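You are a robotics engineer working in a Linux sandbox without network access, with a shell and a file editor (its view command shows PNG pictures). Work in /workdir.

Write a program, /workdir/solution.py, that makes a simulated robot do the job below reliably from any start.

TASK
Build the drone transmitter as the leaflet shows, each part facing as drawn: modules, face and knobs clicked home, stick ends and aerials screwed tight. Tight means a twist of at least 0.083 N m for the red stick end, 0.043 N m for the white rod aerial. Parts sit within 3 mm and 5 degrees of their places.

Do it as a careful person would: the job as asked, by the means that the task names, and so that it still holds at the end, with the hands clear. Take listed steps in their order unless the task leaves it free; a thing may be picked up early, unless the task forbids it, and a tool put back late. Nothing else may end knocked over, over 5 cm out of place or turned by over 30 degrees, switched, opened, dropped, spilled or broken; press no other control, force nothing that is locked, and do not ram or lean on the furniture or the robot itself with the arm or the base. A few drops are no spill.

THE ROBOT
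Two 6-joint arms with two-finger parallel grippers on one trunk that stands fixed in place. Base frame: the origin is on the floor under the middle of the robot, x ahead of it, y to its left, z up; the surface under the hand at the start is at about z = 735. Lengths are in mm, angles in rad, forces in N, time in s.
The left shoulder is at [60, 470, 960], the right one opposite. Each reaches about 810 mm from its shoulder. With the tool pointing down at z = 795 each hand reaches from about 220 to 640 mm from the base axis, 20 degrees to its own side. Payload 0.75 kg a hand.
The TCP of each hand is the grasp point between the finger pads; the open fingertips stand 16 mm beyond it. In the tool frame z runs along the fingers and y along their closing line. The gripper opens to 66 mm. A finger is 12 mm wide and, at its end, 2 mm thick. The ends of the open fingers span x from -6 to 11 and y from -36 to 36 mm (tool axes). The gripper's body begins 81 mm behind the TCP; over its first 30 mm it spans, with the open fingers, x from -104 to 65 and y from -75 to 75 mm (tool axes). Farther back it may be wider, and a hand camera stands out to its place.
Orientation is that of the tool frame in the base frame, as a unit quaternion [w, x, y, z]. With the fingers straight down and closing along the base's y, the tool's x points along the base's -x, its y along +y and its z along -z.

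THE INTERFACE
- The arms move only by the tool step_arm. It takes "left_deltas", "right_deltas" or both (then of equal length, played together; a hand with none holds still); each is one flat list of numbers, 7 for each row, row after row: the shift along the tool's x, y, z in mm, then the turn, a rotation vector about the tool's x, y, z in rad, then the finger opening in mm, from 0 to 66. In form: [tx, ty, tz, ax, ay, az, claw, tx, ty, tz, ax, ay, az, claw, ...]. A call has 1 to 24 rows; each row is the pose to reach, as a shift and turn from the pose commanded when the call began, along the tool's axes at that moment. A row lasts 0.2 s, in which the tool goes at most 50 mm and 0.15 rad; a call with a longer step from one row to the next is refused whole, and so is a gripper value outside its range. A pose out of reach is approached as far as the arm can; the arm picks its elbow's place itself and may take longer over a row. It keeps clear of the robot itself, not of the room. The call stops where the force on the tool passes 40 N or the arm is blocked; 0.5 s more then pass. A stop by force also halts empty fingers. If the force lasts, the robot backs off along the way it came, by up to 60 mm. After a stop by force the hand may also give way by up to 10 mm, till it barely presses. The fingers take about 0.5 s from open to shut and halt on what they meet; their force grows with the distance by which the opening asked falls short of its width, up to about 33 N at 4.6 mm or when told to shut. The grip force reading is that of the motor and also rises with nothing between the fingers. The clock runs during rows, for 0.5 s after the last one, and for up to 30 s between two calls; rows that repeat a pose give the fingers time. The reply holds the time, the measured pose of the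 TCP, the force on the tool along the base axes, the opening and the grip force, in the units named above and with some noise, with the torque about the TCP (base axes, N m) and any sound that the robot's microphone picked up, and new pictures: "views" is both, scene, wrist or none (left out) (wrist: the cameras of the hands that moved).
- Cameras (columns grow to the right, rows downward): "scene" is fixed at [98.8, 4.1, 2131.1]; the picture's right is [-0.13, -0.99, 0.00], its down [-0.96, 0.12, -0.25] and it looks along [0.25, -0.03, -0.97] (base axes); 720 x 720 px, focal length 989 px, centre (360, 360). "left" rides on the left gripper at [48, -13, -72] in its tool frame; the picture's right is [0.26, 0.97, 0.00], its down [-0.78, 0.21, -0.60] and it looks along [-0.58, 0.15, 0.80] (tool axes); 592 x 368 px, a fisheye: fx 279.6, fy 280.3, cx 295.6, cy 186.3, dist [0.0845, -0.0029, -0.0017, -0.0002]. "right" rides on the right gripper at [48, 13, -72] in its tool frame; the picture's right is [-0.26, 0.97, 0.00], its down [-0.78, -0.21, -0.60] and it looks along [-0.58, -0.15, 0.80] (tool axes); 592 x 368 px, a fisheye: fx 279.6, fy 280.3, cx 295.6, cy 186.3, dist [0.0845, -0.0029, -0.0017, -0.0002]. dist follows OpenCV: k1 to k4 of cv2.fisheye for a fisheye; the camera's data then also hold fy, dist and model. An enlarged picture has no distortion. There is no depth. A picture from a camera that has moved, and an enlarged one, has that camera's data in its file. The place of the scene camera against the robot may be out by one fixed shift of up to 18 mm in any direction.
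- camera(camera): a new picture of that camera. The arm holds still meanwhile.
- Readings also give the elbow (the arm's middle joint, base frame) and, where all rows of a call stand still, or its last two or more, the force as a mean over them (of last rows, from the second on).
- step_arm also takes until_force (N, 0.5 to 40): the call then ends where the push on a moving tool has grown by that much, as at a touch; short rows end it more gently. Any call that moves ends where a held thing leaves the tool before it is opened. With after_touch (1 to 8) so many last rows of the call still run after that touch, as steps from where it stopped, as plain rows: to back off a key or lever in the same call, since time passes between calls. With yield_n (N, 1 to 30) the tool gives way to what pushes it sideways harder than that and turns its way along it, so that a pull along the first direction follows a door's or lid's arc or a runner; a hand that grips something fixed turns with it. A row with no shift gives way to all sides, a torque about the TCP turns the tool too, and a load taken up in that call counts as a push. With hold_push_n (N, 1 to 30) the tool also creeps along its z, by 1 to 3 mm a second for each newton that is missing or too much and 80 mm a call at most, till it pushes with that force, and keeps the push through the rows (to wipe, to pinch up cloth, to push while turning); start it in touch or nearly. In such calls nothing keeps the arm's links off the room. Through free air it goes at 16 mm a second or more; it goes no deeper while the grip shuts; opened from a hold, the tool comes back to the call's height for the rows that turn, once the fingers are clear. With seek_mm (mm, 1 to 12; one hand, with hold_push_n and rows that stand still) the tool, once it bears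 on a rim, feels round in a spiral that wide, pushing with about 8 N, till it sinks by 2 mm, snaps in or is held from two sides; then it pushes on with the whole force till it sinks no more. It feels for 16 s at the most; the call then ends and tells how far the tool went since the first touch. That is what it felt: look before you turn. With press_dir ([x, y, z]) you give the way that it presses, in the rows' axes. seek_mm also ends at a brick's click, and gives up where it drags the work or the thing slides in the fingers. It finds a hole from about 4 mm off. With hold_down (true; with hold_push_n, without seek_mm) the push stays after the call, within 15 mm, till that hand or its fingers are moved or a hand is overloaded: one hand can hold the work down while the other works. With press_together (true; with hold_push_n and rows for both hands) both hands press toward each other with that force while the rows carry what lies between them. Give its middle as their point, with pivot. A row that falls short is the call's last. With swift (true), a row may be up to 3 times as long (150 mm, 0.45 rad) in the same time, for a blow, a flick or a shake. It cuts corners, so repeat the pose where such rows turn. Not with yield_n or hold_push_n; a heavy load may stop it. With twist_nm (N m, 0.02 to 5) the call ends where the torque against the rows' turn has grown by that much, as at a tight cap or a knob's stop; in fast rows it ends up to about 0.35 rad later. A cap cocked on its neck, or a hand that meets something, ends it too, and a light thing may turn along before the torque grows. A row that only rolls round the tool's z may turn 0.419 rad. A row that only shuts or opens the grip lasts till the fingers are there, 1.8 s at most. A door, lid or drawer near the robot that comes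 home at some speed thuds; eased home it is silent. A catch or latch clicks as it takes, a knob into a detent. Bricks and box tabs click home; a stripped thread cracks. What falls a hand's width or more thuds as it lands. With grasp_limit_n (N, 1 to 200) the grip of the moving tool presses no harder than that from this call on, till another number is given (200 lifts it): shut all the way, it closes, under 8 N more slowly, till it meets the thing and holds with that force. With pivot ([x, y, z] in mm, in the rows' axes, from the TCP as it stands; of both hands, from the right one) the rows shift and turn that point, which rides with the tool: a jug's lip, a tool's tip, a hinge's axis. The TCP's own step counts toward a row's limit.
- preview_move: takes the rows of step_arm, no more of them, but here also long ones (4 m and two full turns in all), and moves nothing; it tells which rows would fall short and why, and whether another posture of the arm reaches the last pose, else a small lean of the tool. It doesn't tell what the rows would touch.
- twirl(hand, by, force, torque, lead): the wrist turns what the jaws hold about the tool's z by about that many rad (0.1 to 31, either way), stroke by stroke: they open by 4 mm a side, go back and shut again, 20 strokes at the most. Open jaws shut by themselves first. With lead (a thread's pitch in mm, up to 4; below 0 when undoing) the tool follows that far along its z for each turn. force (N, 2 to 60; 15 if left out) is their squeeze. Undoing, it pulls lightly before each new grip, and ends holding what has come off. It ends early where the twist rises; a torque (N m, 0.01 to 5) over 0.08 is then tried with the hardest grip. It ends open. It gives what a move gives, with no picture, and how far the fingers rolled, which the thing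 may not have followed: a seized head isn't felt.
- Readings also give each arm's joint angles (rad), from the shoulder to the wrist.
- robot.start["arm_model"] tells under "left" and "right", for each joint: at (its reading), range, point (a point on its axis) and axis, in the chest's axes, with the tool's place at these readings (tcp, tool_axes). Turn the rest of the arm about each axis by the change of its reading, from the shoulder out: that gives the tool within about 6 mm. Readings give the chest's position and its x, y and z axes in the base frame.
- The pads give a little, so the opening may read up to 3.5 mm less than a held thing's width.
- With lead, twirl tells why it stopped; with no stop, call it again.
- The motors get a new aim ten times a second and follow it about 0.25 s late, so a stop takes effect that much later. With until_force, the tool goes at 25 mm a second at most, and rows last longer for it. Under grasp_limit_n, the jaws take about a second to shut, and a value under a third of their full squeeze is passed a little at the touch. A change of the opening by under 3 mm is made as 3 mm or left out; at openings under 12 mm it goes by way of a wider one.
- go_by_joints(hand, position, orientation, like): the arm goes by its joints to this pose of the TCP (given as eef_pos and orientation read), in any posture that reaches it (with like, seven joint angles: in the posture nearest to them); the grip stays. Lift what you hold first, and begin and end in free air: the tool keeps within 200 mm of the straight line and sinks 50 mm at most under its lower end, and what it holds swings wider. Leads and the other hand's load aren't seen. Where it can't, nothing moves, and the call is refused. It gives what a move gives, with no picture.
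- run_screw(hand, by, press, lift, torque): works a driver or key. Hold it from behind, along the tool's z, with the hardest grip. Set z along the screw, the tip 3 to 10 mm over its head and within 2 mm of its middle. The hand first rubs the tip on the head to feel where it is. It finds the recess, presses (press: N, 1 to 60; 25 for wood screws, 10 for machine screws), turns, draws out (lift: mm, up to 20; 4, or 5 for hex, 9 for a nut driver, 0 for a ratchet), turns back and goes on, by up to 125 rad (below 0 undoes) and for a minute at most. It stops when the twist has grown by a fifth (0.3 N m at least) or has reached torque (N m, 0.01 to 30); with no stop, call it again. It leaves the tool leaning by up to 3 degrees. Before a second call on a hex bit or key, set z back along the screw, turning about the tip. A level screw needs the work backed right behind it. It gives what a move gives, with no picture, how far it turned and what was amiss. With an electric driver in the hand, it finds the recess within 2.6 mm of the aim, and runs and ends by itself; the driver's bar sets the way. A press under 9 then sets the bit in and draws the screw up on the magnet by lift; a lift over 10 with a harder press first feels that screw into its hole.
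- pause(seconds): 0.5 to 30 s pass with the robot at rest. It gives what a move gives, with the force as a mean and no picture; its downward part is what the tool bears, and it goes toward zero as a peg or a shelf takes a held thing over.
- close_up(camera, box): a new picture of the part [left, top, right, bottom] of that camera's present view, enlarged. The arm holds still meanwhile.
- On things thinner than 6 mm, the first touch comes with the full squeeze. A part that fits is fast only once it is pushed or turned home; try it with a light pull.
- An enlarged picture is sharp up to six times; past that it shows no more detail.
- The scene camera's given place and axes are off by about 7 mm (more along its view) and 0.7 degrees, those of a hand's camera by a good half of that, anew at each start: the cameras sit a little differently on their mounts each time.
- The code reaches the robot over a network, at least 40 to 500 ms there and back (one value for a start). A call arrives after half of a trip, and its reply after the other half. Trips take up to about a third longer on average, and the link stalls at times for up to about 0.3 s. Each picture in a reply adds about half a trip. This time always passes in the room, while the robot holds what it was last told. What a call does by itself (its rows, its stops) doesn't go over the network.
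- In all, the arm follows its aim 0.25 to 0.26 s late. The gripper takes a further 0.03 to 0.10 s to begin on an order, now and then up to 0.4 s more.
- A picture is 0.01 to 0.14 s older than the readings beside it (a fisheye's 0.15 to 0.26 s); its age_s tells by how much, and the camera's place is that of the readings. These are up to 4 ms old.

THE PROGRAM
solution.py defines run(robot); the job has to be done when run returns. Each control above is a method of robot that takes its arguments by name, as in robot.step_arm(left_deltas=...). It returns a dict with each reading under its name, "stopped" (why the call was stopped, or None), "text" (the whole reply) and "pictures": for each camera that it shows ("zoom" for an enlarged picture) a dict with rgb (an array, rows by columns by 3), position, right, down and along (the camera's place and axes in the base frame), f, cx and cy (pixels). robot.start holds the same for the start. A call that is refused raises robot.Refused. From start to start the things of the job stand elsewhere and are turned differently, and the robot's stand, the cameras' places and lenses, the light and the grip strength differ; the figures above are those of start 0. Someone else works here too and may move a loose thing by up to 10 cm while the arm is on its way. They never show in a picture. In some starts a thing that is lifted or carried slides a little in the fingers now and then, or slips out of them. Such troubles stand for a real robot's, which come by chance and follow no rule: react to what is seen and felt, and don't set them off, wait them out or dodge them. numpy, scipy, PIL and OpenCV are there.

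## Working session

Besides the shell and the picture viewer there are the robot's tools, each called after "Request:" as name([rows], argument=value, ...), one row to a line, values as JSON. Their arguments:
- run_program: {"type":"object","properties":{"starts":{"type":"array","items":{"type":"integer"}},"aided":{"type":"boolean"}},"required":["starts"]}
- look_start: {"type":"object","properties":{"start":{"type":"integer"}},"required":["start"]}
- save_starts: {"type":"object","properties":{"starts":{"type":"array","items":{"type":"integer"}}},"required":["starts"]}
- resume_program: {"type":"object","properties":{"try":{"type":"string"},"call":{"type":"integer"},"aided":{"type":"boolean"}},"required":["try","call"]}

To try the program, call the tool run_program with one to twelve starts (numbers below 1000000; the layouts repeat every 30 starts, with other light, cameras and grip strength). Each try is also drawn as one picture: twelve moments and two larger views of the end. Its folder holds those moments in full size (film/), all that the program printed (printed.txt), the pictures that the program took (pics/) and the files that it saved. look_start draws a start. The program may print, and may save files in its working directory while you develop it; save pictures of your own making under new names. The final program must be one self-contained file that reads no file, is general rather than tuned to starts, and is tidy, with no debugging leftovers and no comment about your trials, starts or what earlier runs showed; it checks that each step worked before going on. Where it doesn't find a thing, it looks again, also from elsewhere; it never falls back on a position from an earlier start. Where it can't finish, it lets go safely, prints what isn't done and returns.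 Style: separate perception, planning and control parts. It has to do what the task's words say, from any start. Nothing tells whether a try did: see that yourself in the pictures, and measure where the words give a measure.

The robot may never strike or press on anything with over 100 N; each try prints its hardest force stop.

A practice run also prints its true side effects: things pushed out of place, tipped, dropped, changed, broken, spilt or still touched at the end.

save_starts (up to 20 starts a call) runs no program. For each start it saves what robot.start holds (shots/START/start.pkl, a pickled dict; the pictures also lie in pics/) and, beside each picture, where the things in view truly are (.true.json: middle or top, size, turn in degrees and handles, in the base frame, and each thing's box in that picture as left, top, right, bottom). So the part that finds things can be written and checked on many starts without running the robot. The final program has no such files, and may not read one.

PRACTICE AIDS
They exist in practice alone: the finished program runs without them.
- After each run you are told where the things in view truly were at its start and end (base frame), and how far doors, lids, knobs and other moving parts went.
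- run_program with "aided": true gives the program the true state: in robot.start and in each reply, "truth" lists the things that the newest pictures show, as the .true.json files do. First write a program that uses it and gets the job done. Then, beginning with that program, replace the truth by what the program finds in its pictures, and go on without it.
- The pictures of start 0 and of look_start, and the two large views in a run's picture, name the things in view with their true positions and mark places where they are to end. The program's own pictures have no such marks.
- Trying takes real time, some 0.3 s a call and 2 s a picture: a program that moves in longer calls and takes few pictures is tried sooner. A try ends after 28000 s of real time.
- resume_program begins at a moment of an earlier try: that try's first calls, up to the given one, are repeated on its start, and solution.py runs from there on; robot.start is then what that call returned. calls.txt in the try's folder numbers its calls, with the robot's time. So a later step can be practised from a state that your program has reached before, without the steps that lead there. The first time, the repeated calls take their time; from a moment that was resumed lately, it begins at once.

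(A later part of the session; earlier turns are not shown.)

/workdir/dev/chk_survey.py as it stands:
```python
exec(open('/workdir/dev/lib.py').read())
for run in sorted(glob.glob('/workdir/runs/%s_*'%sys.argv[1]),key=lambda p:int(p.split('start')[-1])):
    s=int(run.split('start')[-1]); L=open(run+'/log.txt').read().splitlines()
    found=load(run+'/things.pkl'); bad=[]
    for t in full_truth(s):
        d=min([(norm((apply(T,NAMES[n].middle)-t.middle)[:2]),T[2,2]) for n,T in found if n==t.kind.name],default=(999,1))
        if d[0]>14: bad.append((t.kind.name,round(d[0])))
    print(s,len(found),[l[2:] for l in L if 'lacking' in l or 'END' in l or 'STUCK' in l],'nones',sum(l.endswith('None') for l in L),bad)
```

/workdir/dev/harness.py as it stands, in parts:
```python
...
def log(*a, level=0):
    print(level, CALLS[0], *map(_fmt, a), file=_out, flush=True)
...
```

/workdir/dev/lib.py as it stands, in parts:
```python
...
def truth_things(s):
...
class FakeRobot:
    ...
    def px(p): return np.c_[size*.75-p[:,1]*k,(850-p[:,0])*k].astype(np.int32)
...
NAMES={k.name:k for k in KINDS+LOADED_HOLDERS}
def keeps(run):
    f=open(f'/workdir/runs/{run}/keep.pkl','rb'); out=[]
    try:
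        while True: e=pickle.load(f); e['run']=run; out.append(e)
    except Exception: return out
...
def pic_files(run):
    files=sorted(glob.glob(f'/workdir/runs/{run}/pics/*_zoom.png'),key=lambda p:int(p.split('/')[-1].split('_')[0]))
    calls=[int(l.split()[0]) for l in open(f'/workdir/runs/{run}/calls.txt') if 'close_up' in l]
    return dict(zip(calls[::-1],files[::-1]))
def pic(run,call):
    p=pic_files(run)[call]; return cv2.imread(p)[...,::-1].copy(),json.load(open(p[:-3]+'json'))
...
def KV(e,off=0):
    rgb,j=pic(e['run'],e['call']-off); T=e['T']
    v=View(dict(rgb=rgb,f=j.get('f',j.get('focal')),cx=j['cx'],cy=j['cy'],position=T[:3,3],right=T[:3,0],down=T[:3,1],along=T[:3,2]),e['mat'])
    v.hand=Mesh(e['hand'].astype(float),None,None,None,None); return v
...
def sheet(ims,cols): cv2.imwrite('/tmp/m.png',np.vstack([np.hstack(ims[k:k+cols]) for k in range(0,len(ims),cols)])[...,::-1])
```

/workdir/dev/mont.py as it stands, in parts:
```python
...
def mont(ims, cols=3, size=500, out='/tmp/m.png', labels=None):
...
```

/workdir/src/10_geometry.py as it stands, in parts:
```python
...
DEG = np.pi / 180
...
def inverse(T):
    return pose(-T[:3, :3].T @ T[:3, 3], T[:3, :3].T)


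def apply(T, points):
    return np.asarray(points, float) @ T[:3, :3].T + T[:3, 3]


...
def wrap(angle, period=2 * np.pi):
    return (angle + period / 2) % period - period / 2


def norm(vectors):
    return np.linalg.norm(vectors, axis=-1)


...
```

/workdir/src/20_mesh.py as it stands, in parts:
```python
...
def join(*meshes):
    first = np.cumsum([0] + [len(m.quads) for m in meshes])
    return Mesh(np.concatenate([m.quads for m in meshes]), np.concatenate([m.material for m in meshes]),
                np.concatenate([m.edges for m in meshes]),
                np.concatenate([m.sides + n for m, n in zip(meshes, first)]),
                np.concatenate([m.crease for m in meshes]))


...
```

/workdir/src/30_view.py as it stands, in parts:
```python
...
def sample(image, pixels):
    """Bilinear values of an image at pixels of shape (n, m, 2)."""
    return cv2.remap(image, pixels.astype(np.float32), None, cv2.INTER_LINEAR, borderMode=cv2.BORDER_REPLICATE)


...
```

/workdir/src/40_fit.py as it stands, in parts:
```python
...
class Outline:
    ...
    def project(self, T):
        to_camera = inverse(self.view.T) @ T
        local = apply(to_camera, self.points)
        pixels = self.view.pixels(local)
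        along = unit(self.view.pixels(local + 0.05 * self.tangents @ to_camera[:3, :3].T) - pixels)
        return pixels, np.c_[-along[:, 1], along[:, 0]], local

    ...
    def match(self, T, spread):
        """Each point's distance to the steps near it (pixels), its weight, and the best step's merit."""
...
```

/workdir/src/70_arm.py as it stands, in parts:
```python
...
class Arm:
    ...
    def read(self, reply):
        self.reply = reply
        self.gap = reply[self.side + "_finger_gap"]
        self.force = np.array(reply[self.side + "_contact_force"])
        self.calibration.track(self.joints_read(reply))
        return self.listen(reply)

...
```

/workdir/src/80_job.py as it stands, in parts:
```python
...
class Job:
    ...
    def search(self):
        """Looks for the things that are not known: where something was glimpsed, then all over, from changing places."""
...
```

Request:
run_program(starts=[15,45,16,19,30,35])

```text
start 15: the program ran to its end; ended at 99 s after 83 calls; force stops 0; side effects: none; picture: runs/037_start15/film.png
truly, at the start (base frame, mm): grey transmitter base middle [463.0, 49.0, 749.0], turned -86.0 degrees; green transmitter board middle [293.0, -17.0, 743.0], turned -39.0 degrees; teal transmitter battery middle [314.0, 166.0, 747.0], turned -169.0 degrees; control stick unit middle [443.0, 225.0, 762.0], turned -31.0 degrees; orange toggle switch unit middle [545.0, 362.0, 761.0], turned 15.0 degrees; silver vibration motor middle [306.0, 428.0, 748.0], turned -64.0 degrees; control stick unit middle [526.0, 209.0, 762.0], turned 14.0 degrees; orange toggle switch unit middle [298.0, 95.0, 761.0], turned 151.0 degrees; silver vibration motor middle [301.0, 388.0, 748.0], turned 171.0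 degrees; blue display module middle [338.0, 312.0, 744.0], turned -44.0 degrees; silver radio module middle [585.0, 267.0, 744.0], turned 161.0 degrees; cream transmitter face middle [481.0, -163.0, 751.0], turned 7.0 degrees; red stick end middle [284.0, -147.0, 741.0], turned -107.0 degrees; yellow-topped knob middle [267.0, -270.0, 742.0], turned -164.0 degrees; white rod aerial middle [406.0, -282.0, 793.0], turned -86.0 degrees; red stick end middle [618.0, -48.0, 741.0], turned -11.0 degrees
truly, at the end (base frame, mm): grey transmitter base middle [463.0, 49.0, 749.0], turned -86.0 degrees; green transmitter board middle [293.0, -17.0, 743.0], turned -39.0 degrees; teal transmitter battery middle [314.0, 166.0, 747.0], turned -169.0 degrees; control stick unit middle [443.0, 225.0, 762.0], turned -31.0 degrees; orange toggle switch unit middle [545.0, 362.0, 761.0], turned 15.0 degrees; silver vibration motor middle [306.0, 428.0, 748.0], turned -64.0 degrees; control stick unit middle [526.0, 209.0, 762.0], turned 14.0 degrees; orange toggle switch unit middle [298.0, 95.0, 761.0], turned 151.0 degrees; silver vibration motor middle [301.0, 388.0, 748.0], turned 171.0 degrees; blue display module middle [338.0, 312.0, 744.0], turned -44.0 degrees; silver radio module middle [585.0, 267.0, 744.0], turned 161.0 degrees; cream transmitter face middle [481.0, -163.0, 751.0], turned 7.0 degrees; red stick end middle [284.0, -147.0, 741.0], turned -107.0 degrees; yellow-topped knob middle [267.0, -270.0, 742.0], turned -164.0 degrees; red stick end middle [618.0, -48.0, 741.0], turned -11.0 degrees; yellow-topped knob middle [321.0, -184.0, 742.0], turned 137.0 degrees

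start 45: the program ran to its end; ended at 110 s after 74 calls; force stops 0; side effects: none; picture: runs/037_start45/film.png
truly, at the start (base frame, mm): grey transmitter base middle [463.0, 49.0, 749.0], turned -86.0 degrees; green transmitter board middle [293.0, -17.0, 743.0], turned -39.0 degrees; teal transmitter battery middle [314.0, 166.0, 747.0], turned -169.0 degrees; control stick unit middle [443.0, 225.0, 762.0], turned -31.0 degrees; orange toggle switch unit middle [545.0, 362.0, 761.0], turned 15.0 degrees; silver vibration motor middle [306.0, 428.0, 748.0], turned -64.0 degrees; control stick unit middle [526.0, 209.0, 762.0], turned 14.0 degrees; orange toggle switch unit middle [298.0, 95.0, 761.0], turned 151.0 degrees; silver vibration motor middle [301.0, 388.0, 748.0], turned 171.0 degrees; blue display module middle [338.0, 312.0, 744.0], turned -44.0 degrees; silver radio module middle [585.0, 267.0, 744.0], turned 161.0 degrees; cream transmitter face middle [481.0, -163.0, 751.0], turned 7.0 degrees; red stick end middle [284.0, -147.0, 741.0], turned -107.0 degrees; yellow-topped knob middle [267.0, -270.0, 742.0], turned -164.0 degrees; white rod aerial middle [406.0, -282.0, 793.0], turned -86.0 degrees; red stick end middle [618.0, -48.0, 741.0], turned -11.0 degrees
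truly, at the end (base frame, mm): grey transmitter base middle [463.0, 49.0, 749.0], turned -86.0 degrees; green transmitter board middle [293.0, -17.0, 743.0], turned -39.0 degrees; teal transmitter battery middle [314.0, 166.0, 747.0], turned -169.0 degrees; control stick unit middle [443.0, 225.0, 762.0], turned -31.0 degrees; orange toggle switch unit middle [545.0, 362.0, 761.0], turned 15.0 degrees; silver vibration motor middle [306.0, 428.0, 748.0], turned -64.0 degrees; control stick unit middle [526.0, 209.0, 762.0], turned 14.0 degrees; orange toggle switch unit middle [298.0, 95.0, 761.0], turned 151.0 degrees; silver vibration motor middle [301.0, 388.0, 748.0], turned 171.0 degrees; blue display module middle [338.0, 312.0, 744.0], turned -44.0 degrees; silver radio module middle [585.0, 267.0, 744.0], turned 161.0 degrees; cream transmitter face middle [481.0, -163.0, 751.0], turned 7.0 degrees; red stick end middle [284.0, -147.0, 741.0], turned -107.0 degrees; yellow-topped knob middle [267.0, -270.0, 742.0], turned -164.0 degrees; white rod aerial middle [406.0, -282.0, 793.0], turned -86.0 degrees; red stick end middle [618.0, -48.0, 741.0], turned -11.0 degrees

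start 16: the program ran to its end; ended at 77 s after 75 calls; force stops 0; side effects: none; picture: runs/037_start16/film.png
truly, at the start (base frame, mm): grey transmitter base middle [360.0, -46.0, 749.0], turned 13.0 degrees; green transmitter board middle [274.0, 328.0, 743.0], turned -174.0 degrees; teal transmitter battery middle [521.0, -63.0, 747.0], turned 59.0 degrees; control stick unit middle [491.0, 240.0, 762.0], turned 171.0 degrees; orange toggle switch unit middle [416.0, 223.0, 761.0], turned -89.0 degrees; silver vibration motor middle [411.0, 264.0, 748.0], turned 175.0 degrees; control stick unit middle [514.0, 37.0, 762.0], turned 43.0 degrees; orange toggle switch unit middle [480.0, 461.0, 761.0], turned 110.0 degrees; silver vibration motor middle [353.0, 412.0, 748.0], turned -124.0 degrees; blue display module middle [607.0, 316.0, 744.0], turned -22.0 degrees; silver radio module middle [354.0, 234.0, 744.0], turned 37.0 degrees; cream transmitter face middle [563.0, -213.0, 751.0], turned -89.0 degrees; red stick end middle [406.0, -235.0, 741.0], turned -113.0 degrees; yellow-topped knob middle [533.0, -412.0, 742.0], turned 3.0 degrees; white rod aerial middle [284.0, -299.0, 793.0], turned -104.0 degrees; red stick end middle [361.0, 150.0, 741.0], turned 105.0 degrees
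truly, at the end (base frame, mm): grey transmitter base middle [360.0, -46.0, 749.0], turned 13.0 degrees; green transmitter board middle [274.0, 328.0, 743.0], turned -174.0 degrees; teal transmitter battery middle [521.0, -63.0, 747.0], turned 59.0 degrees; control stick unit middle [491.0, 240.0, 762.0], turned 171.0 degrees; orange toggle switch unit middle [416.0, 223.0, 761.0], turned -89.0 degrees; silver vibration motor middle [411.0, 264.0, 748.0], turned 175.0 degrees; control stick unit middle [514.0, 37.0, 762.0], turned 43.0 degrees; orange toggle switch unit middle [480.0, 461.0, 761.0], turned 110.0 degrees; silver vibration motor middle [353.0, 412.0, 748.0], turned -124.0 degrees; blue display module middle [607.0, 316.0, 744.0], turned -22.0 degrees; silver radio module middle [354.0, 234.0, 744.0], turned 37.0 degrees; cream transmitter face middle [563.0, -213.0, 751.0], turned -89.0 degrees; red stick end middle [406.0, -235.0, 741.0], turned -113.0 degrees; yellow-topped knob middle [533.0, -412.0, 742.0], turned 3.0 degrees; white rod aerial middle [284.0, -299.0, 793.0], turned -104.0 degrees; red stick end middle [361.0, 150.0, 741.0], turned 105.0 degrees

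start 19: the program ran to its end; ended at 97 s after 73 calls; force stops 0; side effects: none; picture: runs/037_start19/film.png
truly, at the start (base frame, mm): grey transmitter base middle [478.0, -85.0, 749.0], turned -87.0 degrees; green transmitter board middle [403.0, 116.0, 743.0], turned -112.0 degrees; teal transmitter battery middle [392.0, 277.0, 747.0], turned 30.0 degrees; control stick unit middle [650.0, 296.0, 762.0], turned -70.0 degrees; orange toggle switch unit middle [466.0, 245.0, 761.0], turned 75.0 degrees; silver vibration motor middle [580.0, 265.0, 748.0], turned -154.0 degrees; control stick unit middle [620.0, 68.0, 762.0], turned -69.0 degrees; orange toggle switch unit middle [529.0, 218.0, 761.0], turned -103.0 degrees; silver vibration motor middle [294.0, -34.0, 748.0], turned 27.0 degrees; blue display module middle [606.0, -74.0, 744.0], turned -121.0 degrees; silver radio module middle [409.0, 334.0, 744.0], turned 22.0 degrees; cream transmitter face middle [593.0, -310.0, 751.0], turned -114.0 degrees; red stick end middle [406.0, -208.0, 741.0], turned -150.0 degrees; yellow-topped knob middle [330.0, -177.0, 742.0], turned -77.0 degrees; white rod aerial middle [438.0, -349.0, 793.0], turned -97.0 degrees; red stick end middle [614.0, -171.0, 741.0], turned -102.0 degrees
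truly, at the end (base frame, mm): grey transmitter base middle [478.0, -85.0, 749.0], turned -87.0 degrees; green transmitter board middle [403.0, 116.0, 743.0], turned -112.0 degrees; teal transmitter battery middle [392.0, 277.0, 747.0], turned 30.0 degrees; control stick unit middle [650.0, 296.0, 762.0], turned -70.0 degrees; orange toggle switch unit middle [466.0, 245.0, 761.0], turned 75.0 degrees; silver vibration motor middle [580.0, 265.0, 748.0], turned -154.0 degrees; control stick unit middle [620.0, 68.0, 762.0], turned -69.0 degrees; orange toggle switch unit middle [529.0, 218.0, 761.0], turned -103.0 degrees; silver vibration motor middle [294.0, -34.0, 748.0], turned 27.0 degrees; blue display module middle [606.0, -74.0, 744.0], turned -121.0 degrees; silver radio module middle [409.0, 334.0, 744.0], turned 22.0 degrees; cream transmitter face middle [593.0, -310.0, 751.0], turned -114.0 degrees; red stick end middle [406.0, -208.0, 741.0], turned -150.0 degrees; yellow-topped knob middle [330.0, -177.0, 742.0], turned -77.0 degrees; white rod aerial middle [438.0, -349.0, 793.0], turned -97.0 degrees; red stick end middle [614.0, -171.0, 741.0], turned -102.0 degrees

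start 30: the program ran to its end; ended at 80 s after 76 calls; force stops 0; side effects: none; picture: runs/037_start30/film.png
truly, at the start (base frame, mm): grey transmitter base middle [562.0, -70.0, 749.0], turned -30.0 degrees; green transmitter board middle [471.0, 98.0, 743.0], turned -75.0 degrees; teal transmitter battery middle [395.0, -94.0, 747.0], turned 27.0 degrees; control stick unit middle [667.0, 308.0, 762.0], turned 34.0 degrees; orange toggle switch unit middle [545.0, 272.0, 761.0], turned -176.0 degrees; silver vibration motor middle [381.0, 133.0, 748.0], turned -171.0 degrees; control stick unit middle [631.0, 155.0, 762.0], turned -92.0 degrees; orange toggle switch unit middle [395.0, 46.0, 761.0], turned -90.0 degrees; silver vibration motor middle [325.0, -137.0, 748.0], turned -176.0 degrees; blue display module middle [386.0, 292.0, 744.0], turned 163.0 degrees; silver radio module middle [637.0, 239.0, 744.0], turned -5.0 degrees; cream transmitter face middle [690.0, -339.0, 751.0], turned 161.0 degrees; red stick end middle [371.0, -212.0, 741.0], turned 86.0 degrees; yellow-topped knob middle [488.0, -314.0, 742.0], turned -69.0 degrees; white rod aerial middle [366.0, -319.0, 793.0], turned -120.0 degrees; red stick end middle [388.0, -38.0, 741.0], turned -87.0 degrees
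truly, at the end (base frame, mm): grey transmitter base middle [562.0, -70.0, 749.0], turned -30.0 degrees; green transmitter board middle [471.0, 98.0, 743.0], turned -75.0 degrees; teal transmitter battery middle [395.0, -94.0, 747.0], turned 27.0 degrees; control stick unit middle [667.0, 308.0, 762.0], turned 34.0 degrees; orange toggle switch unit middle [545.0, 272.0, 761.0], turned -176.0 degrees; silver vibration motor middle [381.0, 133.0, 748.0], turned -171.0 degrees; control stick unit middle [631.0, 155.0, 762.0], turned -92.0 degrees; orange toggle switch unit middle [395.0, 46.0, 761.0], turned -90.0 degrees; silver vibration motor middle [325.0, -137.0, 748.0], turned -176.0 degrees; blue display module middle [386.0, 292.0, 744.0], turned 163.0 degrees; silver radio module middle [637.0, 239.0, 744.0], turned -5.0 degrees; cream transmitter face middle [690.0, -339.0, 751.0], turned 161.0 degrees; red stick end middle [371.0, -212.0, 741.0], turned 86.0 degrees; yellow-topped knob middle [488.0, -314.0, 742.0], turned -69.0 degrees; white rod aerial middle [366.0, -319.0, 793.0], turned -120.0 degrees; red stick end middle [388.0, -38.0, 741.0], turned -87.0 degrees

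start 35: the program ran to its end; ended at 80 s after 74 calls; force stops 0; side effects: none; picture: runs/037_start35/film.png
truly, at the start (base frame, mm): grey transmitter base middle [475.0, -131.0, 749.0], turned -178.0 degrees; green transmitter board middle [551.0, 59.0, 743.0], turned 9.0 degrees; teal transmitter battery middle [623.0, -123.0, 747.0], turned 41.0 degrees; control stick unit middle [482.0, 336.0, 762.0], turned 135.0 degrees; orange toggle switch unit middle [616.0, 121.0, 761.0], turned 87.0 degrees; silver vibration motor middle [491.0, 9.0, 748.0], turned -70.0 degrees; control stick unit middle [456.0, 80.0, 762.0], turned -17.0 degrees; orange toggle switch unit middle [304.0, 234.0, 761.0], turned -142.0 degrees; silver vibration motor middle [460.0, 234.0, 748.0], turned -118.0 degrees; blue display module middle [367.0, 73.0, 744.0], turned 48.0 degrees; silver radio module middle [397.0, -260.0, 744.0], turned 147.0 degrees; cream transmitter face middle [542.0, -358.0, 751.0], turned 37.0 degrees; red stick end middle [285.0, 46.0, 741.0], turned -93.0 degrees; yellow-topped knob middle [326.0, -122.0, 742.0], turned -97.0 degrees; white rod aerial middle [378.0, -366.0, 793.0], turned -95.0 degrees; red stick end middle [534.0, -17.0, 741.0], turned 113.0 degrees
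truly, at the end (base frame, mm): grey transmitter base middle [475.0, -131.0, 749.0], turned -178.0 degrees; green transmitter board middle [551.0, 59.0, 743.0], turned 9.0 degrees; teal transmitter battery middle [623.0, -123.0, 747.0], turned 41.0 degrees; control stick unit middle [482.0, 336.0, 762.0], turned 135.0 degrees; orange toggle switch unit middle [616.0, 121.0, 761.0], turned 87.0 degrees; silver vibration motor middle [491.0, 9.0, 748.0], turned -70.0 degrees; control stick unit middle [456.0, 80.0, 762.0], turned -17.0 degrees; orange toggle switch unit middle [304.0, 234.0, 761.0], turned -142.0 degrees; silver vibration motor middle [460.0, 234.0, 748.0], turned -118.0 degrees; blue display module middle [367.0, 73.0, 744.0], turned 48.0 degrees; silver radio module middle [397.0, -260.0, 744.0], turned 147.0 degrees; cream transmitter face middle [542.0, -358.0, 751.0], turned 37.0 degrees; red stick end middle [285.0, 46.0, 741.0], turned -93.0 degrees; yellow-topped knob middle [326.0, -122.0, 742.0], turned -97.0 degrees; white rod aerial middle [378.0, -366.0, 793.0], turned -95.0 degrees; red stick end middle [534.0, -17.0, 741.0], turned 113.0 degrees
```

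```bash
cd /workdir; python3 dev/chk_survey.py 037; grep -h "None" runs/037_*/log.txt
```

```text
15 19 ["77 lacking ['board']", '83 END t 99 cpu 5'] nones 1 []
16 19 ['75 lacking []', '75 END t 77 cpu 5'] nones 2 []
19 19 ['73 lacking []', '73 END t 96 cpu 4'] nones 1 []
30 19 ['76 lacking []', '76 END t 80 cpu 4'] nones 0 []
35 19 ['74 lacking []', '74 END t 80 cpu 4'] nones 1 []
45 19 ['74 lacking []', '74 END t 110 cpu 4'] nones 0 []
1 15 blob [307.4 89.5 745.0] 230 None
1 17 blob [421.8 208.0 745.0] 79 None
1 24 blob [290.7 292.0 745.0] 373 None
1 13 blob [442.2 -361.4 745.0] 2335 None
1 15 blob [384.7 -359.4 745.0] 1064 None
```

```bash
cd /workdir; cat > /tmp/t.py <<'EOF'
exec(open('/workdir/dev/lib.py').read())
ims=[];lab=[]
for run in sorted(glob.glob('runs/036_*'))+sorted(glob.glob('runs/034_*'))+['runs/037_start30']:
    run=run[5:]
    if run=='034_start3': continue
    K=[e for e in keeps(run) if e['what']=='base' and e['tag']=='judge']
    e=max(K,key=lambda e:e['found'][2]); v=KV(e); T=e['found'][0]
    g=np.indices((200,200)).transpose(1,2,0); P=np.dstack([g[...,1]-100.,100.-g[...,0],np.full((200,200),8.)])
    ims.append(sample(v.rgb,v.project(apply(T,P)))); lab.append(run[9:])
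mont(ims,7,180,labels=lab)
EOF
python3 /tmp/t.py
```

```text
(no output)
```

View /tmp/m.png

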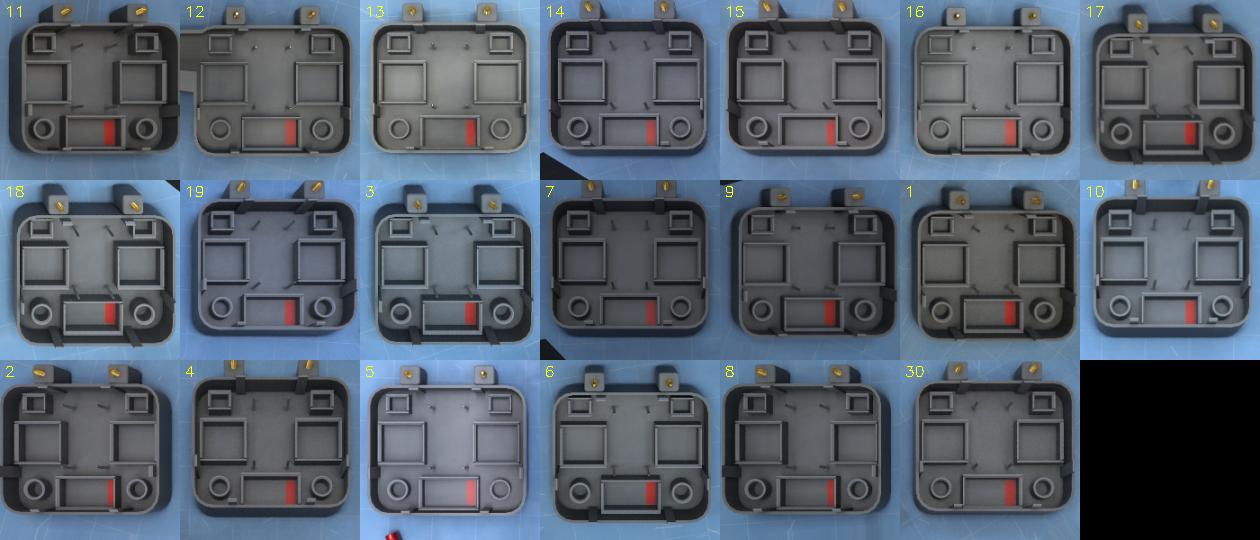

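```bash
cd /workdir; cat > /tmp/t.py <<'EOF'
exec(open('/workdir/dev/lib.py').read())
# zooms of parts in their original place, sorted by the side from which they are seen (true yaw)
out={k:[] for k in ('stick unit','toggle switch','radio module')}
for run in sorted(glob.glob('runs/036_*')):
    run=run[5:]; s=int(run.split('start')[1]); tr=truth_things(s)
    for e in keeps(run):
        if e['tag']=='judge' and e['what'] in out and e['found'][2]>.45:
            T=e['found'][0]; t=[t for t in tr if t.kind.name==e['what'] and norm((t.T-T)[:2,3])<12]
            if t and e['call']>100:
                d=inverse(t[0].T)@e['T']; az=np.arctan2(d[1,3],d[0,3])/DEG; el=np.arctan2(d[2,3],norm(d[:2,3]))/DEG
                out[e['what']].append((az,el,norm(d[:3,3]),e))
ims=[];lab=[]
for k,L in out.items():
    for want in (-90,-45,0,90,135,180):
        az,el,d,e=min(L,key=lambda x:abs(wrap((x[0]-want)*DEG))/DEG+x[1]*.7+x[2]*.2); v=KV(e); px=v.project(apply(e['found'][0],NAMES[k].hull)); c=(px.min(0)+px.max(0))/2; r=(px.max(0)-px.min(0)).max()*.6; S=105/r
        im=cv2.warpAffine(v.rgb,np.array([[S,0,105-S*c[0]],[0,S,105-S*c[1]]]),(210,210),flags=cv2.INTER_AREA); ims.append((255*(im/255.)**.7).astype(np.uint8)); lab.append('%d'%az)
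mont(ims,6,210,labels=lab)
EOF
python3 /tmp/t.py
```

```text
(no output)
```

View /tmp/m.png

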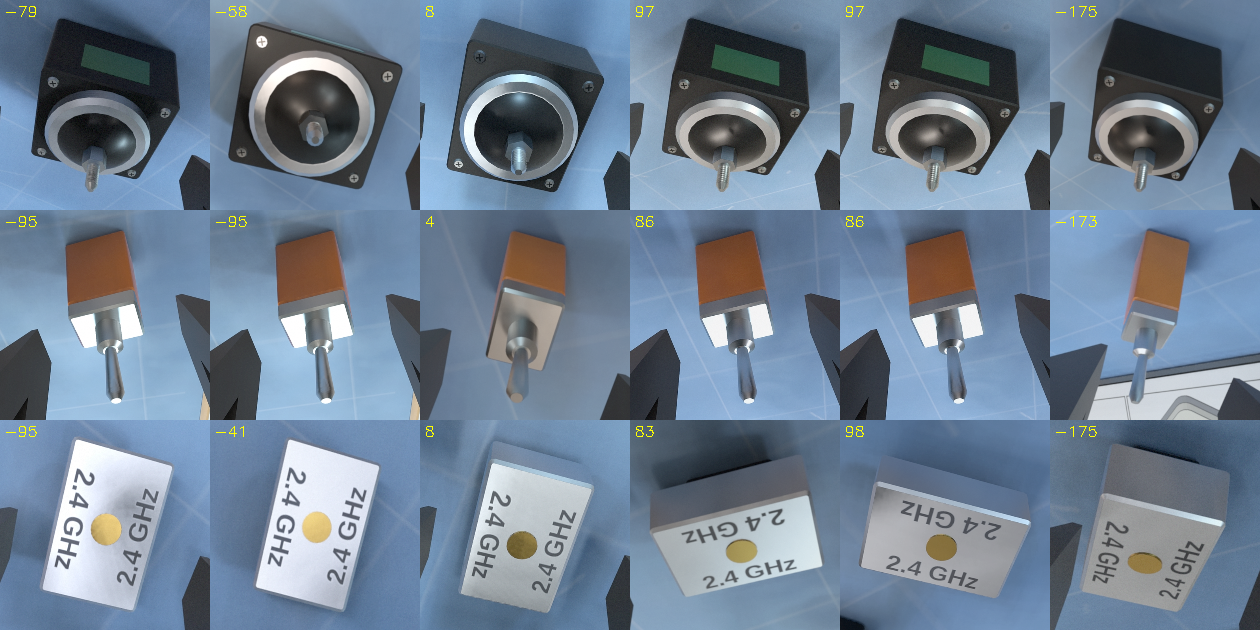

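```bash
cd /workdir; cat > /tmp/t.py <<'EOF'
exec(open('/workdir/dev/lib.py').read())
ref=None; ims=[]; lab=[]
sift=cv2.SIFT_create(); 
fs=sorted(glob.glob('runs/00[1-9]*/pics/*zoom.png'))
rgb=pic('036_start15',10)[0]
src=np.float32([[229,318],[479,369],[505,600],[163,586]]); dst=np.float32([[420,300],[0,300],[0,0],[420,0]])
ref=cv2.warpPerspective(rgb,cv2.getPerspectiveTransform(src,dst),(420,300)); k0,d0=sift.detectAndCompute(cv2.cvtColor(ref,cv2.COLOR_RGB2GRAY),None)
for run in sorted(glob.glob('runs/036_*')):
    run=run[5:]; best=(0,None)
    for c in [c for c in pic_files(run) if c<80]:
        im,j=pic(run,c)
        if j.get('f',j.get('focal'))>400: continue
        k,d=sift.detectAndCompute(cv2.cvtColor(im,cv2.COLOR_RGB2GRAY),None)
        if d is None or len(k)<10: continue
        m=[a for a,b in cv2.BFMatcher().knnMatch(d0,d,k=2) if a.distance<.75*b.distance]
        if len(m)>10:
            H,inl=cv2.findHomography(np.float32([k[a.trainIdx].pt for a in m]),np.float32([k0[a.queryIdx].pt for a in m]),cv2.RANSAC,3)
            if H is not None and inl.sum()>best[0]: best=(inl.sum(),cv2.warpPerspective(im,H,(420,300)))
    if best[1] is not None: ims.append(cv2.putText(best[1],run[9:],(3,295),0,.6,(255,0,0),2))
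sheet(ims[:9],3)
EOF
python3 /tmp/t.py
```

```text
(no output)
```

View /tmp/m.png

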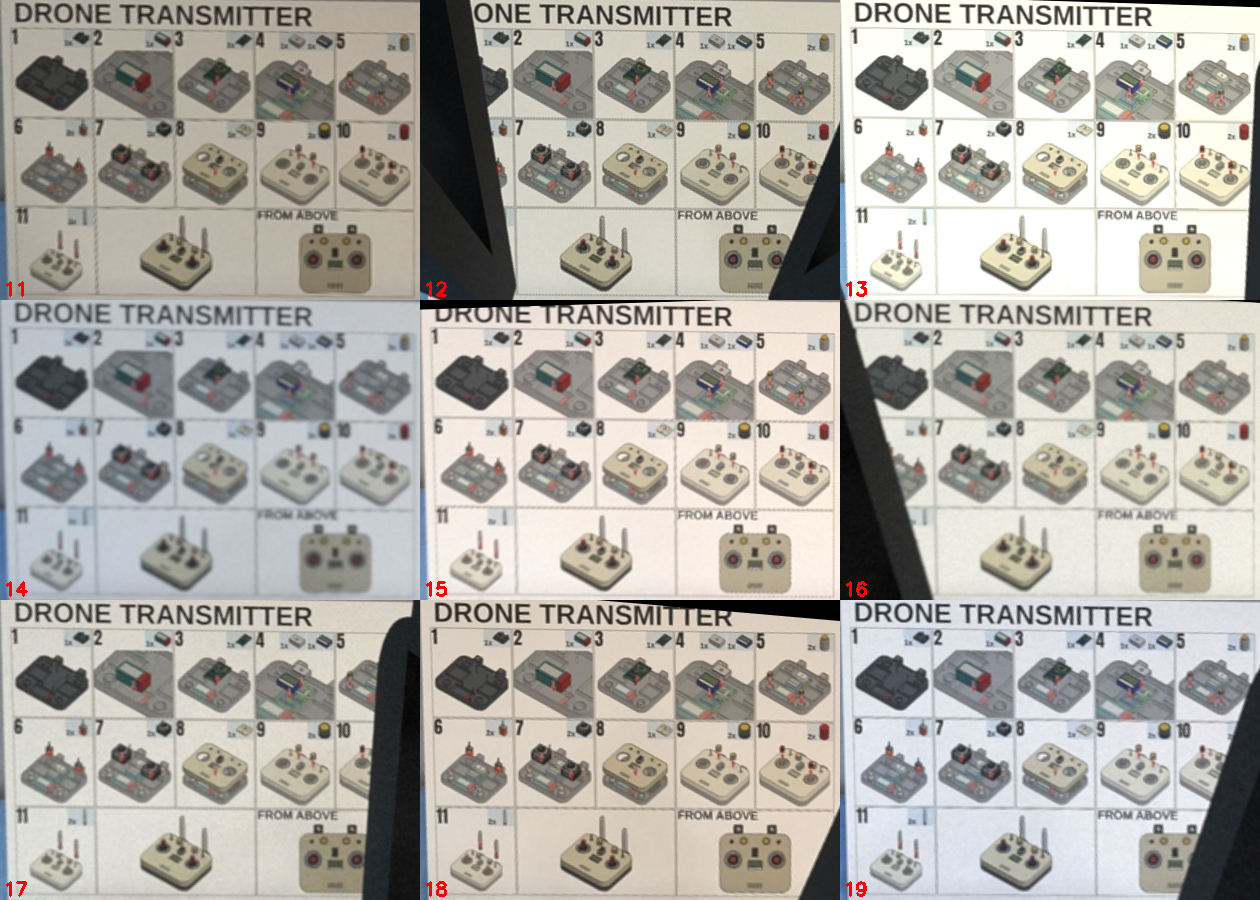

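```bash
cd /workdir; cat > dev/threads.py <<'EOF'
import sys,re,glob,os
for run in sorted(glob.glob('/workdir/runs/%s_*'%sys.argv[1]),key=lambda p:int(p.split('start')[-1])):
    out=[]; tw=[]
    for l in open(run+'/log.txt'):
        m=re.search(r'twist (\S+)',l)
        if m: tw.append(m[1].replace('0.','.'))
        m=re.search(r'stroke left (\S+) firm (\d+)',l)
        if m and int(m[2])>=2: out.append(f'{m[1]} ({len(tw)}: {" ".join(tw[-4:])})'); tw=[]
    print(os.path.basename(run)[4:],' | '.join(out))
EOF
python3 dev/threads.py 036; W=150 dev/lg 036_start19 1 1530 1600 | cut -c1-125
```

```text
start3 0.00 (2: .14 .15) | 0.25 (3: .11 .14 .15) | -0.09 (3: .06 .12 .14) | -0.18 (4: .06 .07 .12 .19)
start7 0.02 (3: .12 .25 .23) | -0.01 (2: .13 .17) | -0.01 (2: .09 .10) | -0.09 (3: .08 .09 .18)
start9 0.24 (2: .18 .25) | 0.05 (4: .09 .14 .10 .18) | -0.29 (5: .13 .07 .05 .10) | -0.19 (4: .04 .12 .08 .09)
start11 0.15 (2: .17 .16) | -0.01 (2: .18 .15) | -0.37 (6: .07 .08 .14 .13) | -0.01 (2: .09 .10)
start12 -0.09 (3: .10 .16 .19) | -0.10 (3: .07 .14 .17) | -0.00 (2: .09 .14) | -0.09 (3: .05 .09 .21)
start13 0.17 (2: .21 .16) | -0.10 (3: .03 .15 .17) | -0.09 (3: .09 .06 .15) | -0.10 (3: .10 .08 .12)
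start14 0.25 (2: .16 .19) | -0.18 (5: .01 .09 .15 .14) | -0.01 (2: .11 .13) | -0.10 (3: .08 .10 .14)
start15 
start16 -0.19 (4: -.01 .07 .22 .21) | -0.28 (5: .05 .00 .13 .16) | -0.19 (4: .12 .08 .03 .12) | -0.10 (3: .07 .09 .18)
start17 -0.09 (3: .11 .15 .18) | 0.00 (2: .18 .20) | -0.09 (3: .05 .09 .12) | -0.10 (3: .02 .09 .11)
start18 0.21 (2: .14 .18) | 0.00 (2: .18 .15) | -0.19 (4: .09 .02 .05 .09) | -0.19 (4: .05 .08 .14 .12)
start19 -0.81 (14: .01 .02 .13 .20) | 0.09 (2: .16 .14) | -0.10 (3: .07 .09 .09) | -0.19 (4: .11 .06 .06 .10)
1531   locate aerial [0.6 0.1 -0.1 | -0.0 -0.2 -0.0]
1534   locate aerial [-0.1 -0.0 0.0 | 0.0 0.0 -0.0]
1536   at grip [0.0 -0.2 0.4 | 0.2 0.0 -0.1]
1537   gap 12.2 of 13.9 [-0.5 -0.3 0.3 | 0.1 0.2 0.0]
1540   load support 0.45 [0.2 -0.2 -1.5 | 0.0 0.7 0.0]
1540 insert aerial [-40.0 81.0 20.0]
1544   base support 0.67 [-0.1 0.1 0.1 | 0.3 0.0 -0.2]
1547   load support 0.38 [0.7 0.3 -0.6 | -0.4 1.3 0.0]
1547   base support 0.70 [0.0 -0.3 -0.2 | 0.0 0.0 -0.0]
1547   align [1.4 0.1 -2.0 | 1.0 -1.4 -0.3]
1551   load support 0.40 [0.0 -0.0 0.1 | -0.1 0.3 0.0]
1551   base support 0.71 [0.0 -0.1 -0.2 | -0.1 -0.0 0.1]
1551   align [-0.0 -0.2 -0.5 | 0.3 -0.5 -0.6]
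1552   press f 0 height 9.0 miss [-0.7 -0.4 -9.0 | 0.3 -0.5 0.1] F [-8.1 -6.5 2.6] gap 12.20 wait 0
1553   press f -0 height 6.6 miss [-0.1 0.1 -6.6 | 0.4 -0.8 0.2] F [-3.8 -4.7 1.3] gap 12.20 wait 0
1554   press f -1 height 6.4 miss [-0.3 0.1 -6.4 | 0.4 -0.8 0.2] F [-6.6 -6.7 3.7] gap 12.20 wait 0
1555   press f 1 height 6.3 miss [-0.3 0.1 -6.3 | 0.4 -0.8 0.2] F [-3.6 -2.7 9.1] gap 12.20 wait 0
1556   press f 3 height 6.3 miss [-0.6 -0.1 -6.3 | 0.3 -0.8 0.2] F [-8.3 -8.7 8.8] gap 12.20 wait 0
1557   press f 5 height 6.1 miss [-1.0 -0.1 -6.1 | 0.4 -0.7 0.2] F [0.1 -1.4 12.7] gap 12.20 wait 0
1558   press f 6 height 6.1 miss [-1.2 -0.2 -6.1 | 0.3 -0.7 0.3] F [0.8 0.8 13.6] gap 12.20 wait 0
1559   press f 6 height 6.1 miss [-1.2 -0.2 -6.1 | 0.3 -0.7 0.3] F [0.4 1.0 14.4] gap 12.20 wait 0
1559   WIGGLE
1561   press f 0 height 5.5 miss [-1.1 -0.7 -5.5 | -0.0 -0.9 0.1] F [0.3 0.9 0.7] gap 12.20 wait 1
1562   press f 0 height 5.8 miss [-0.6 -0.7 -5.8 | -0.1 -1.1 -0.1] F [-0.5 0.6 -0.4] gap 12.20 wait 2
1563   press f 0 height 5.8 miss [-0.6 -0.7 -5.8 | -0.1 -1.0 0.4] F [-2.7 -1.4 5.4] gap 12.20 wait 0
1564   press f 2 height 5.9 miss [-0.5 -0.7 -5.9 | -0.0 -1.1 0.0] F [-0.7 -0.6 -2.7] gap 12.20 wait 1
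1565   press f 2 height 5.9 miss [-0.5 -0.6 -5.9 | -0.0 -1.1 -0.1] F [-1.0 0.0 -2.3] gap 12.20 wait 2
1566   press f 2 height 5.9 miss [-0.6 -0.4 -5.9 | 0.1 -1.1 0.2] F [-6.3 -4.6 6.0] gap 12.20 wait 0
1567   press f 4 height 5.8 miss [-0.7 -0.4 -5.8 | 0.1 -1.1 0.2] F [-0.2 -0.1 11.4] gap 12.20 wait 0
1568   press f 6 height 5.7 miss [-0.8 -0.4 -5.7 | -0.0 -1.1 0.2] F [-0.1 -0.4 13.9] gap 12.20 wait 0
1569   press f 6 height 5.8 miss [-0.9 -0.4 -5.8 | -0.0 -1.1 0.2] F [-1.6 -0.1 13.6] gap 12.20 wait 0
1569   AGAIN
1574   load support 0.40 [1.2 0.1 -0.6 | -0.1 1.4 -0.0]
1574   base support 0.69 [-0.4 -0.7 0.2 | 0.1 -0.0 -0.4]
1574   align [0.8 -0.7 -0.9 | 0.7 -1.0 -0.3]
1576   load support 0.42 [0.1 0.0 0.3 | -0.1 0.3 0.0]
1576   base support 0.70 [-0.1 0.1 -0.1 | -0.0 -0.0 -0.0]
1576   align [-0.3 -0.2 -0.1 | 0.7 -0.7 -0.8]
1577   press f 0 height 6.8 miss [0.3 -0.1 -6.8 | 0.7 -0.9 0.1] F [-4.0 -4.8 1.1] gap 12.20 wait 0
1578   press f -1 height 5.9 miss [-0.3 -0.0 -5.9 | 0.7 -0.9 0.1] F [-2.7 -1.9 5.5] gap 12.20 wait 0
1579   press f 0 height 5.9 miss [-0.4 -0.1 -5.9 | 0.7 -0.9 0.2] F [-5.8 -6.0 5.9] gap 12.20 wait 0
1580   press f 2 height 5.8 miss [-0.6 -0.2 -5.8 | 0.6 -0.8 0.2] F [-1.3 -2.4 11.7] gap 12.20 wait 0
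1581   press f 4 height 5.8 miss [-0.6 -0.2 -5.8 | 0.6 -0.8 0.2] F [-1.1 -0.7 11.6] gap 12.20 wait 0
1582   press f 6 height 5.8 miss [-0.7 -0.3 -5.8 | 0.5 -0.9 0.1] F [-1.2 -1.1 13.7] gap 12.20 wait 0
1583   press f 6 height 5.8 miss [-0.7 -0.3 -5.8 | 0.5 -0.9 0.2] F [-0.8 -1.2 14.2] gap 12.20 wait 0
1583   WIGGLE
1585   press f 0 height 4.6 miss [-2.8 -0.8 -4.6 | 0.5 -0.7 0.1] F [-5.8 -4.8 8.1] gap 12.20 wait 0
1586   press f 2 height 4.5 miss [-2.9 -0.9 -4.5 | 0.4 -0.7 0.2] F [-2.6 -1.7 10.8] gap 12.20 wait 0
1587   press f 4 height 4.5 miss [-3.0 -0.9 -4.5 | 0.4 -0.7 0.2] F [-4.6 -4.6 10.9] gap 12.20 wait 0
1588   press f 6 height 4.5 miss [-3.3 -1.0 -4.5 | 0.3 -0.8 0.2] F [-7.9 -5.6 13.9] gap 12.20 wait 0
1589   press f 6 height 4.5 miss [-3.3 -1.1 -4.5 | 0.3 -0.8 0.3] F [-3.1 -2.9 13.8] gap 12.20 wait 0
1597   base support 0.50 [0.7 0.9 0.5 | -0.1 0.2 -0.3]
1597 inspect aerial support 0 0.63 [-0.1 -0.3 0.1 | 0.0 -0.1 0.0] clicked False
1597 CHECKPOINT t 2402 cpu 45
```

View /workdir/runs/036_start19/film.png

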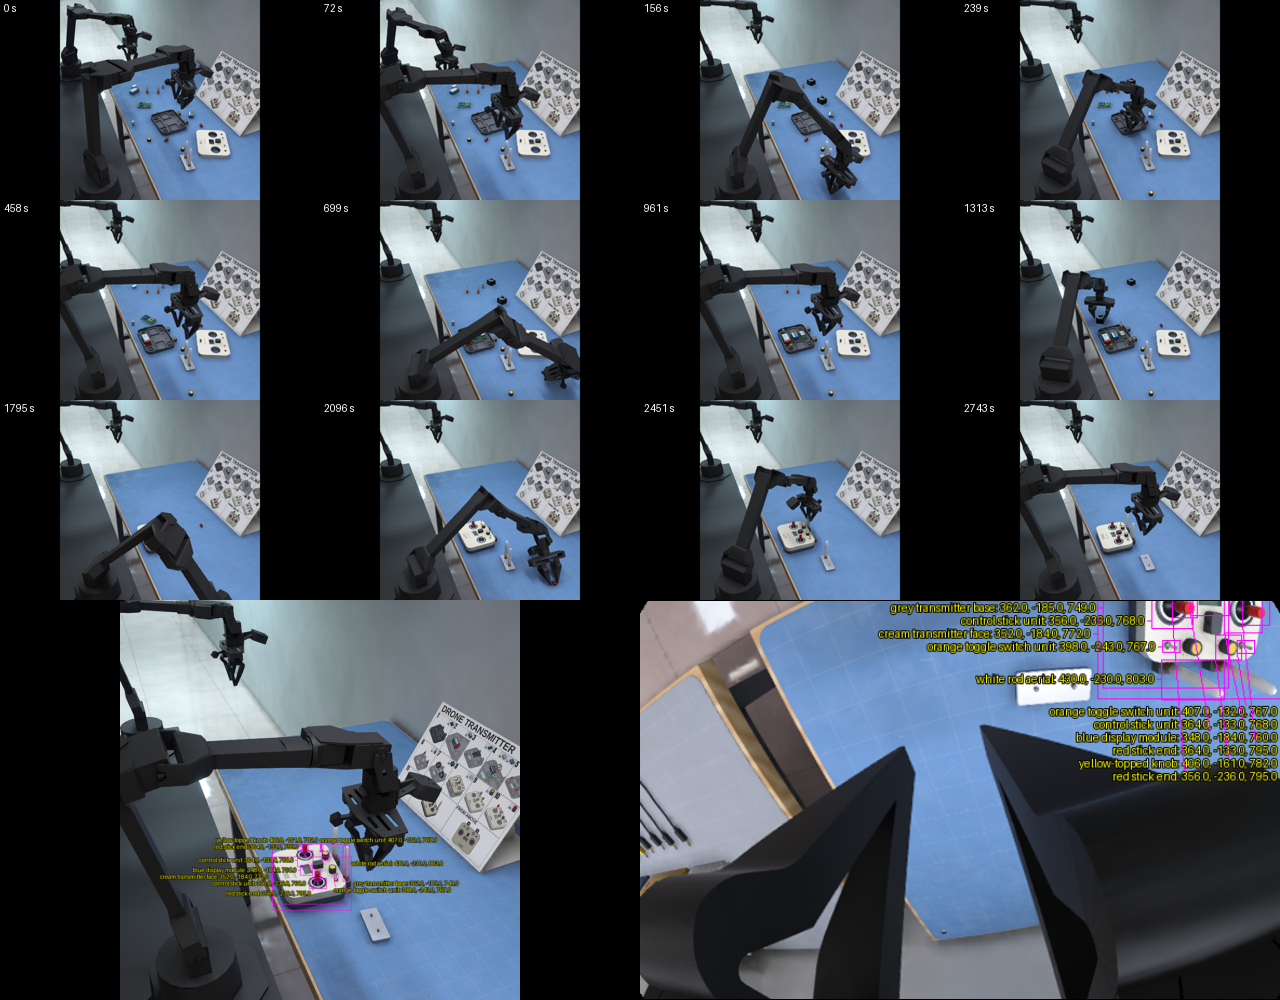

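```bash
cd /workdir; cat > dev/heights.py <<'EOF'
import sys,re,glob,collections,numpy as np
H=collections.defaultdict(list)
for pat in sys.argv[1:]:
  for run in sorted(glob.glob('/workdir/runs/%s_*'%pat)):
    kind=None; h=None
    for l in open(run+'/log.txt'):
        m=re.match(r'0 \d+ insert (.*) \[',l)
        if m: kind=m[1]; h=None
        m=re.search(r'press f \S+ height (\S+)',l)
        if m and kind: h=float(m[1])
        if kind and h is not None and ('WIGGLE' in l or 'inspect' in l or 'base support' in l): H[kind].append(h); kind=None
for k,v in H.items(): print('%-15s'%k,len(v),np.round(np.percentile(v,[0,5,50,95,100]),1),np.sort(v)[-5:])
EOF
python3 dev/heights.py 034 036; W=150 dev/lg 036_start14 1 1295 1320 | cut -c1-110
```

```text
battery         19 [-0.7 -0.5  0.1  1.4  2.1] [0.5 0.8 0.9 1.3 2.1]
board           20 [-0.8 -0.7 -0.4  1.  12.9] [-0.   0.1  0.3  0.4 12.9]
radio module    19 [-1.1 -0.8  0.   1.3  4.6] [0.5 0.7 0.7 0.9 4.6]
display module  19 [-1.4 -1.3 -0.4  0.4  0.4] [0.  0.  0.1 0.4 0.4]
motor           38 [-1.3 -1.3 -0.4  0.7  1.3] [0.2 0.2 0.6 1.  1.3]
toggle switch   38 [-0.8 -0.5  0.3  1.   6.2] [0.8 0.8 1.  1.1 6.2]
stick unit      38 [0.2 0.6 0.9 1.5 1.7] [1.4 1.4 1.5 1.5 1.7]
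face            19 [-1.9 -1.5 -0.8 -0.1 -0.1] [-0.3 -0.2 -0.1 -0.1 -0.1]
knob            38 [-2.8 -2.1 -1.2  0.2  5. ] [-0.6 -0.5 -0.5  4.1  5. ]
stick end       38 [-1.1 -0.2  0.9  1.5  2.6] [1.3 1.4 1.5 1.8 2.6]
aerial          37 [-0.5  0.6  3.7  5.6  6.1] [4.9 5.5 5.6 5.8 6.1]
1297   load support 0.36 [1.0 -0.3 0.3 | 0.3 1.2 -0.0]
1297   base support 0.58 [-0.4 0.2 0.2 | -0.1 0.0 -0.3]
1297   align [-0.0 0.8 1.6 | 1.0 -0.8 0.0]
1298   press f 0 height 6.2 miss [0.9 0.5 -6.2 | 0.9 -1.1 0.1] F [-4.8 -3.9 2.4] gap 12.00 wait 0
1299   press f -1 height 6.3 miss [0.8 0.5 -6.3 | 0.8 -1.1 0.1] F [-1.7 -0.8 -2.1] gap 12.00 wait 1
1300   press f -1 height 6.3 miss [0.8 0.4 -6.3 | 0.8 -1.1 0.1] F [-3.3 -2.0 -2.5] gap 12.00 wait 2
1301   press f -1 height 6.1 miss [0.1 -0.2 -6.1 | 0.8 -1.0 0.1] F [-4.0 -3.5 4.5] gap 12.00 wait 0
1302   press f 1 height 5.9 miss [-0.7 -0.6 -5.9 | 0.6 -0.8 0.1] F [2.2 -1.2 10.3] gap 12.00 wait 0
1303   press f 2 height 6.2 miss [-0.5 -0.7 -6.2 | 0.6 -0.8 0.1] F [0.7 1.6 1.2] gap 12.00 wait 1
1304   press f 2 height 6.3 miss [-0.4 -0.7 -6.3 | 0.6 -0.8 0.1] F [1.6 0.7 -0.6] gap 12.00 wait 2
1305   press f 2 height 6.0 miss [-0.5 -0.6 -6.0 | 0.7 -0.8 -0.3] F [-8.2 -4.7 7.1] gap 12.00 wait 0
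1306   press f 4 height 5.9 miss [-0.6 -0.6 -5.9 | 0.7 -0.8 0.1] F [0.2 -1.0 12.6] gap 12.00 wait 0
1307   press f 6 height 5.8 miss [-0.8 -0.3 -5.8 | 0.6 -0.8 0.1] F [-0.9 -0.2 14.1] gap 12.00 wait 0
1308   press f 6 height 5.8 miss [-0.8 -0.3 -5.8 | 0.6 -0.8 0.1] F [0.7 0.2 14.1] gap 12.00 wait 0
1308   WIGGLE
1310   press f 0 height 5.2 miss [-1.6 -1.1 -5.2 | 0.6 -0.7 -0.2] F [0.8 0.0 10.3] gap 12.00 wait 0
1311   press f 2 height 5.2 miss [-1.8 -1.2 -5.2 | 0.5 -0.6 -0.3] F [-4.4 -3.8 8.8] gap 12.00 wait 0
1312   press f 4 height 5.2 miss [-1.9 -1.2 -5.2 | 0.5 -0.6 -0.3] F [-5.2 -4.3 10.2] gap 12.00 wait 0
1313   press f 6 height 5.0 miss [-2.3 -1.2 -5.0 | 0.5 -0.5 -0.3] F [-1.6 -2.1 13.5] gap 12.00 wait 0
1314   press f 6 height 4.8 miss [-2.3 -1.5 -4.8 | 0.5 -0.5 -0.3] F [-4.2 -2.9 12.7] gap 12.00 wait 0
```

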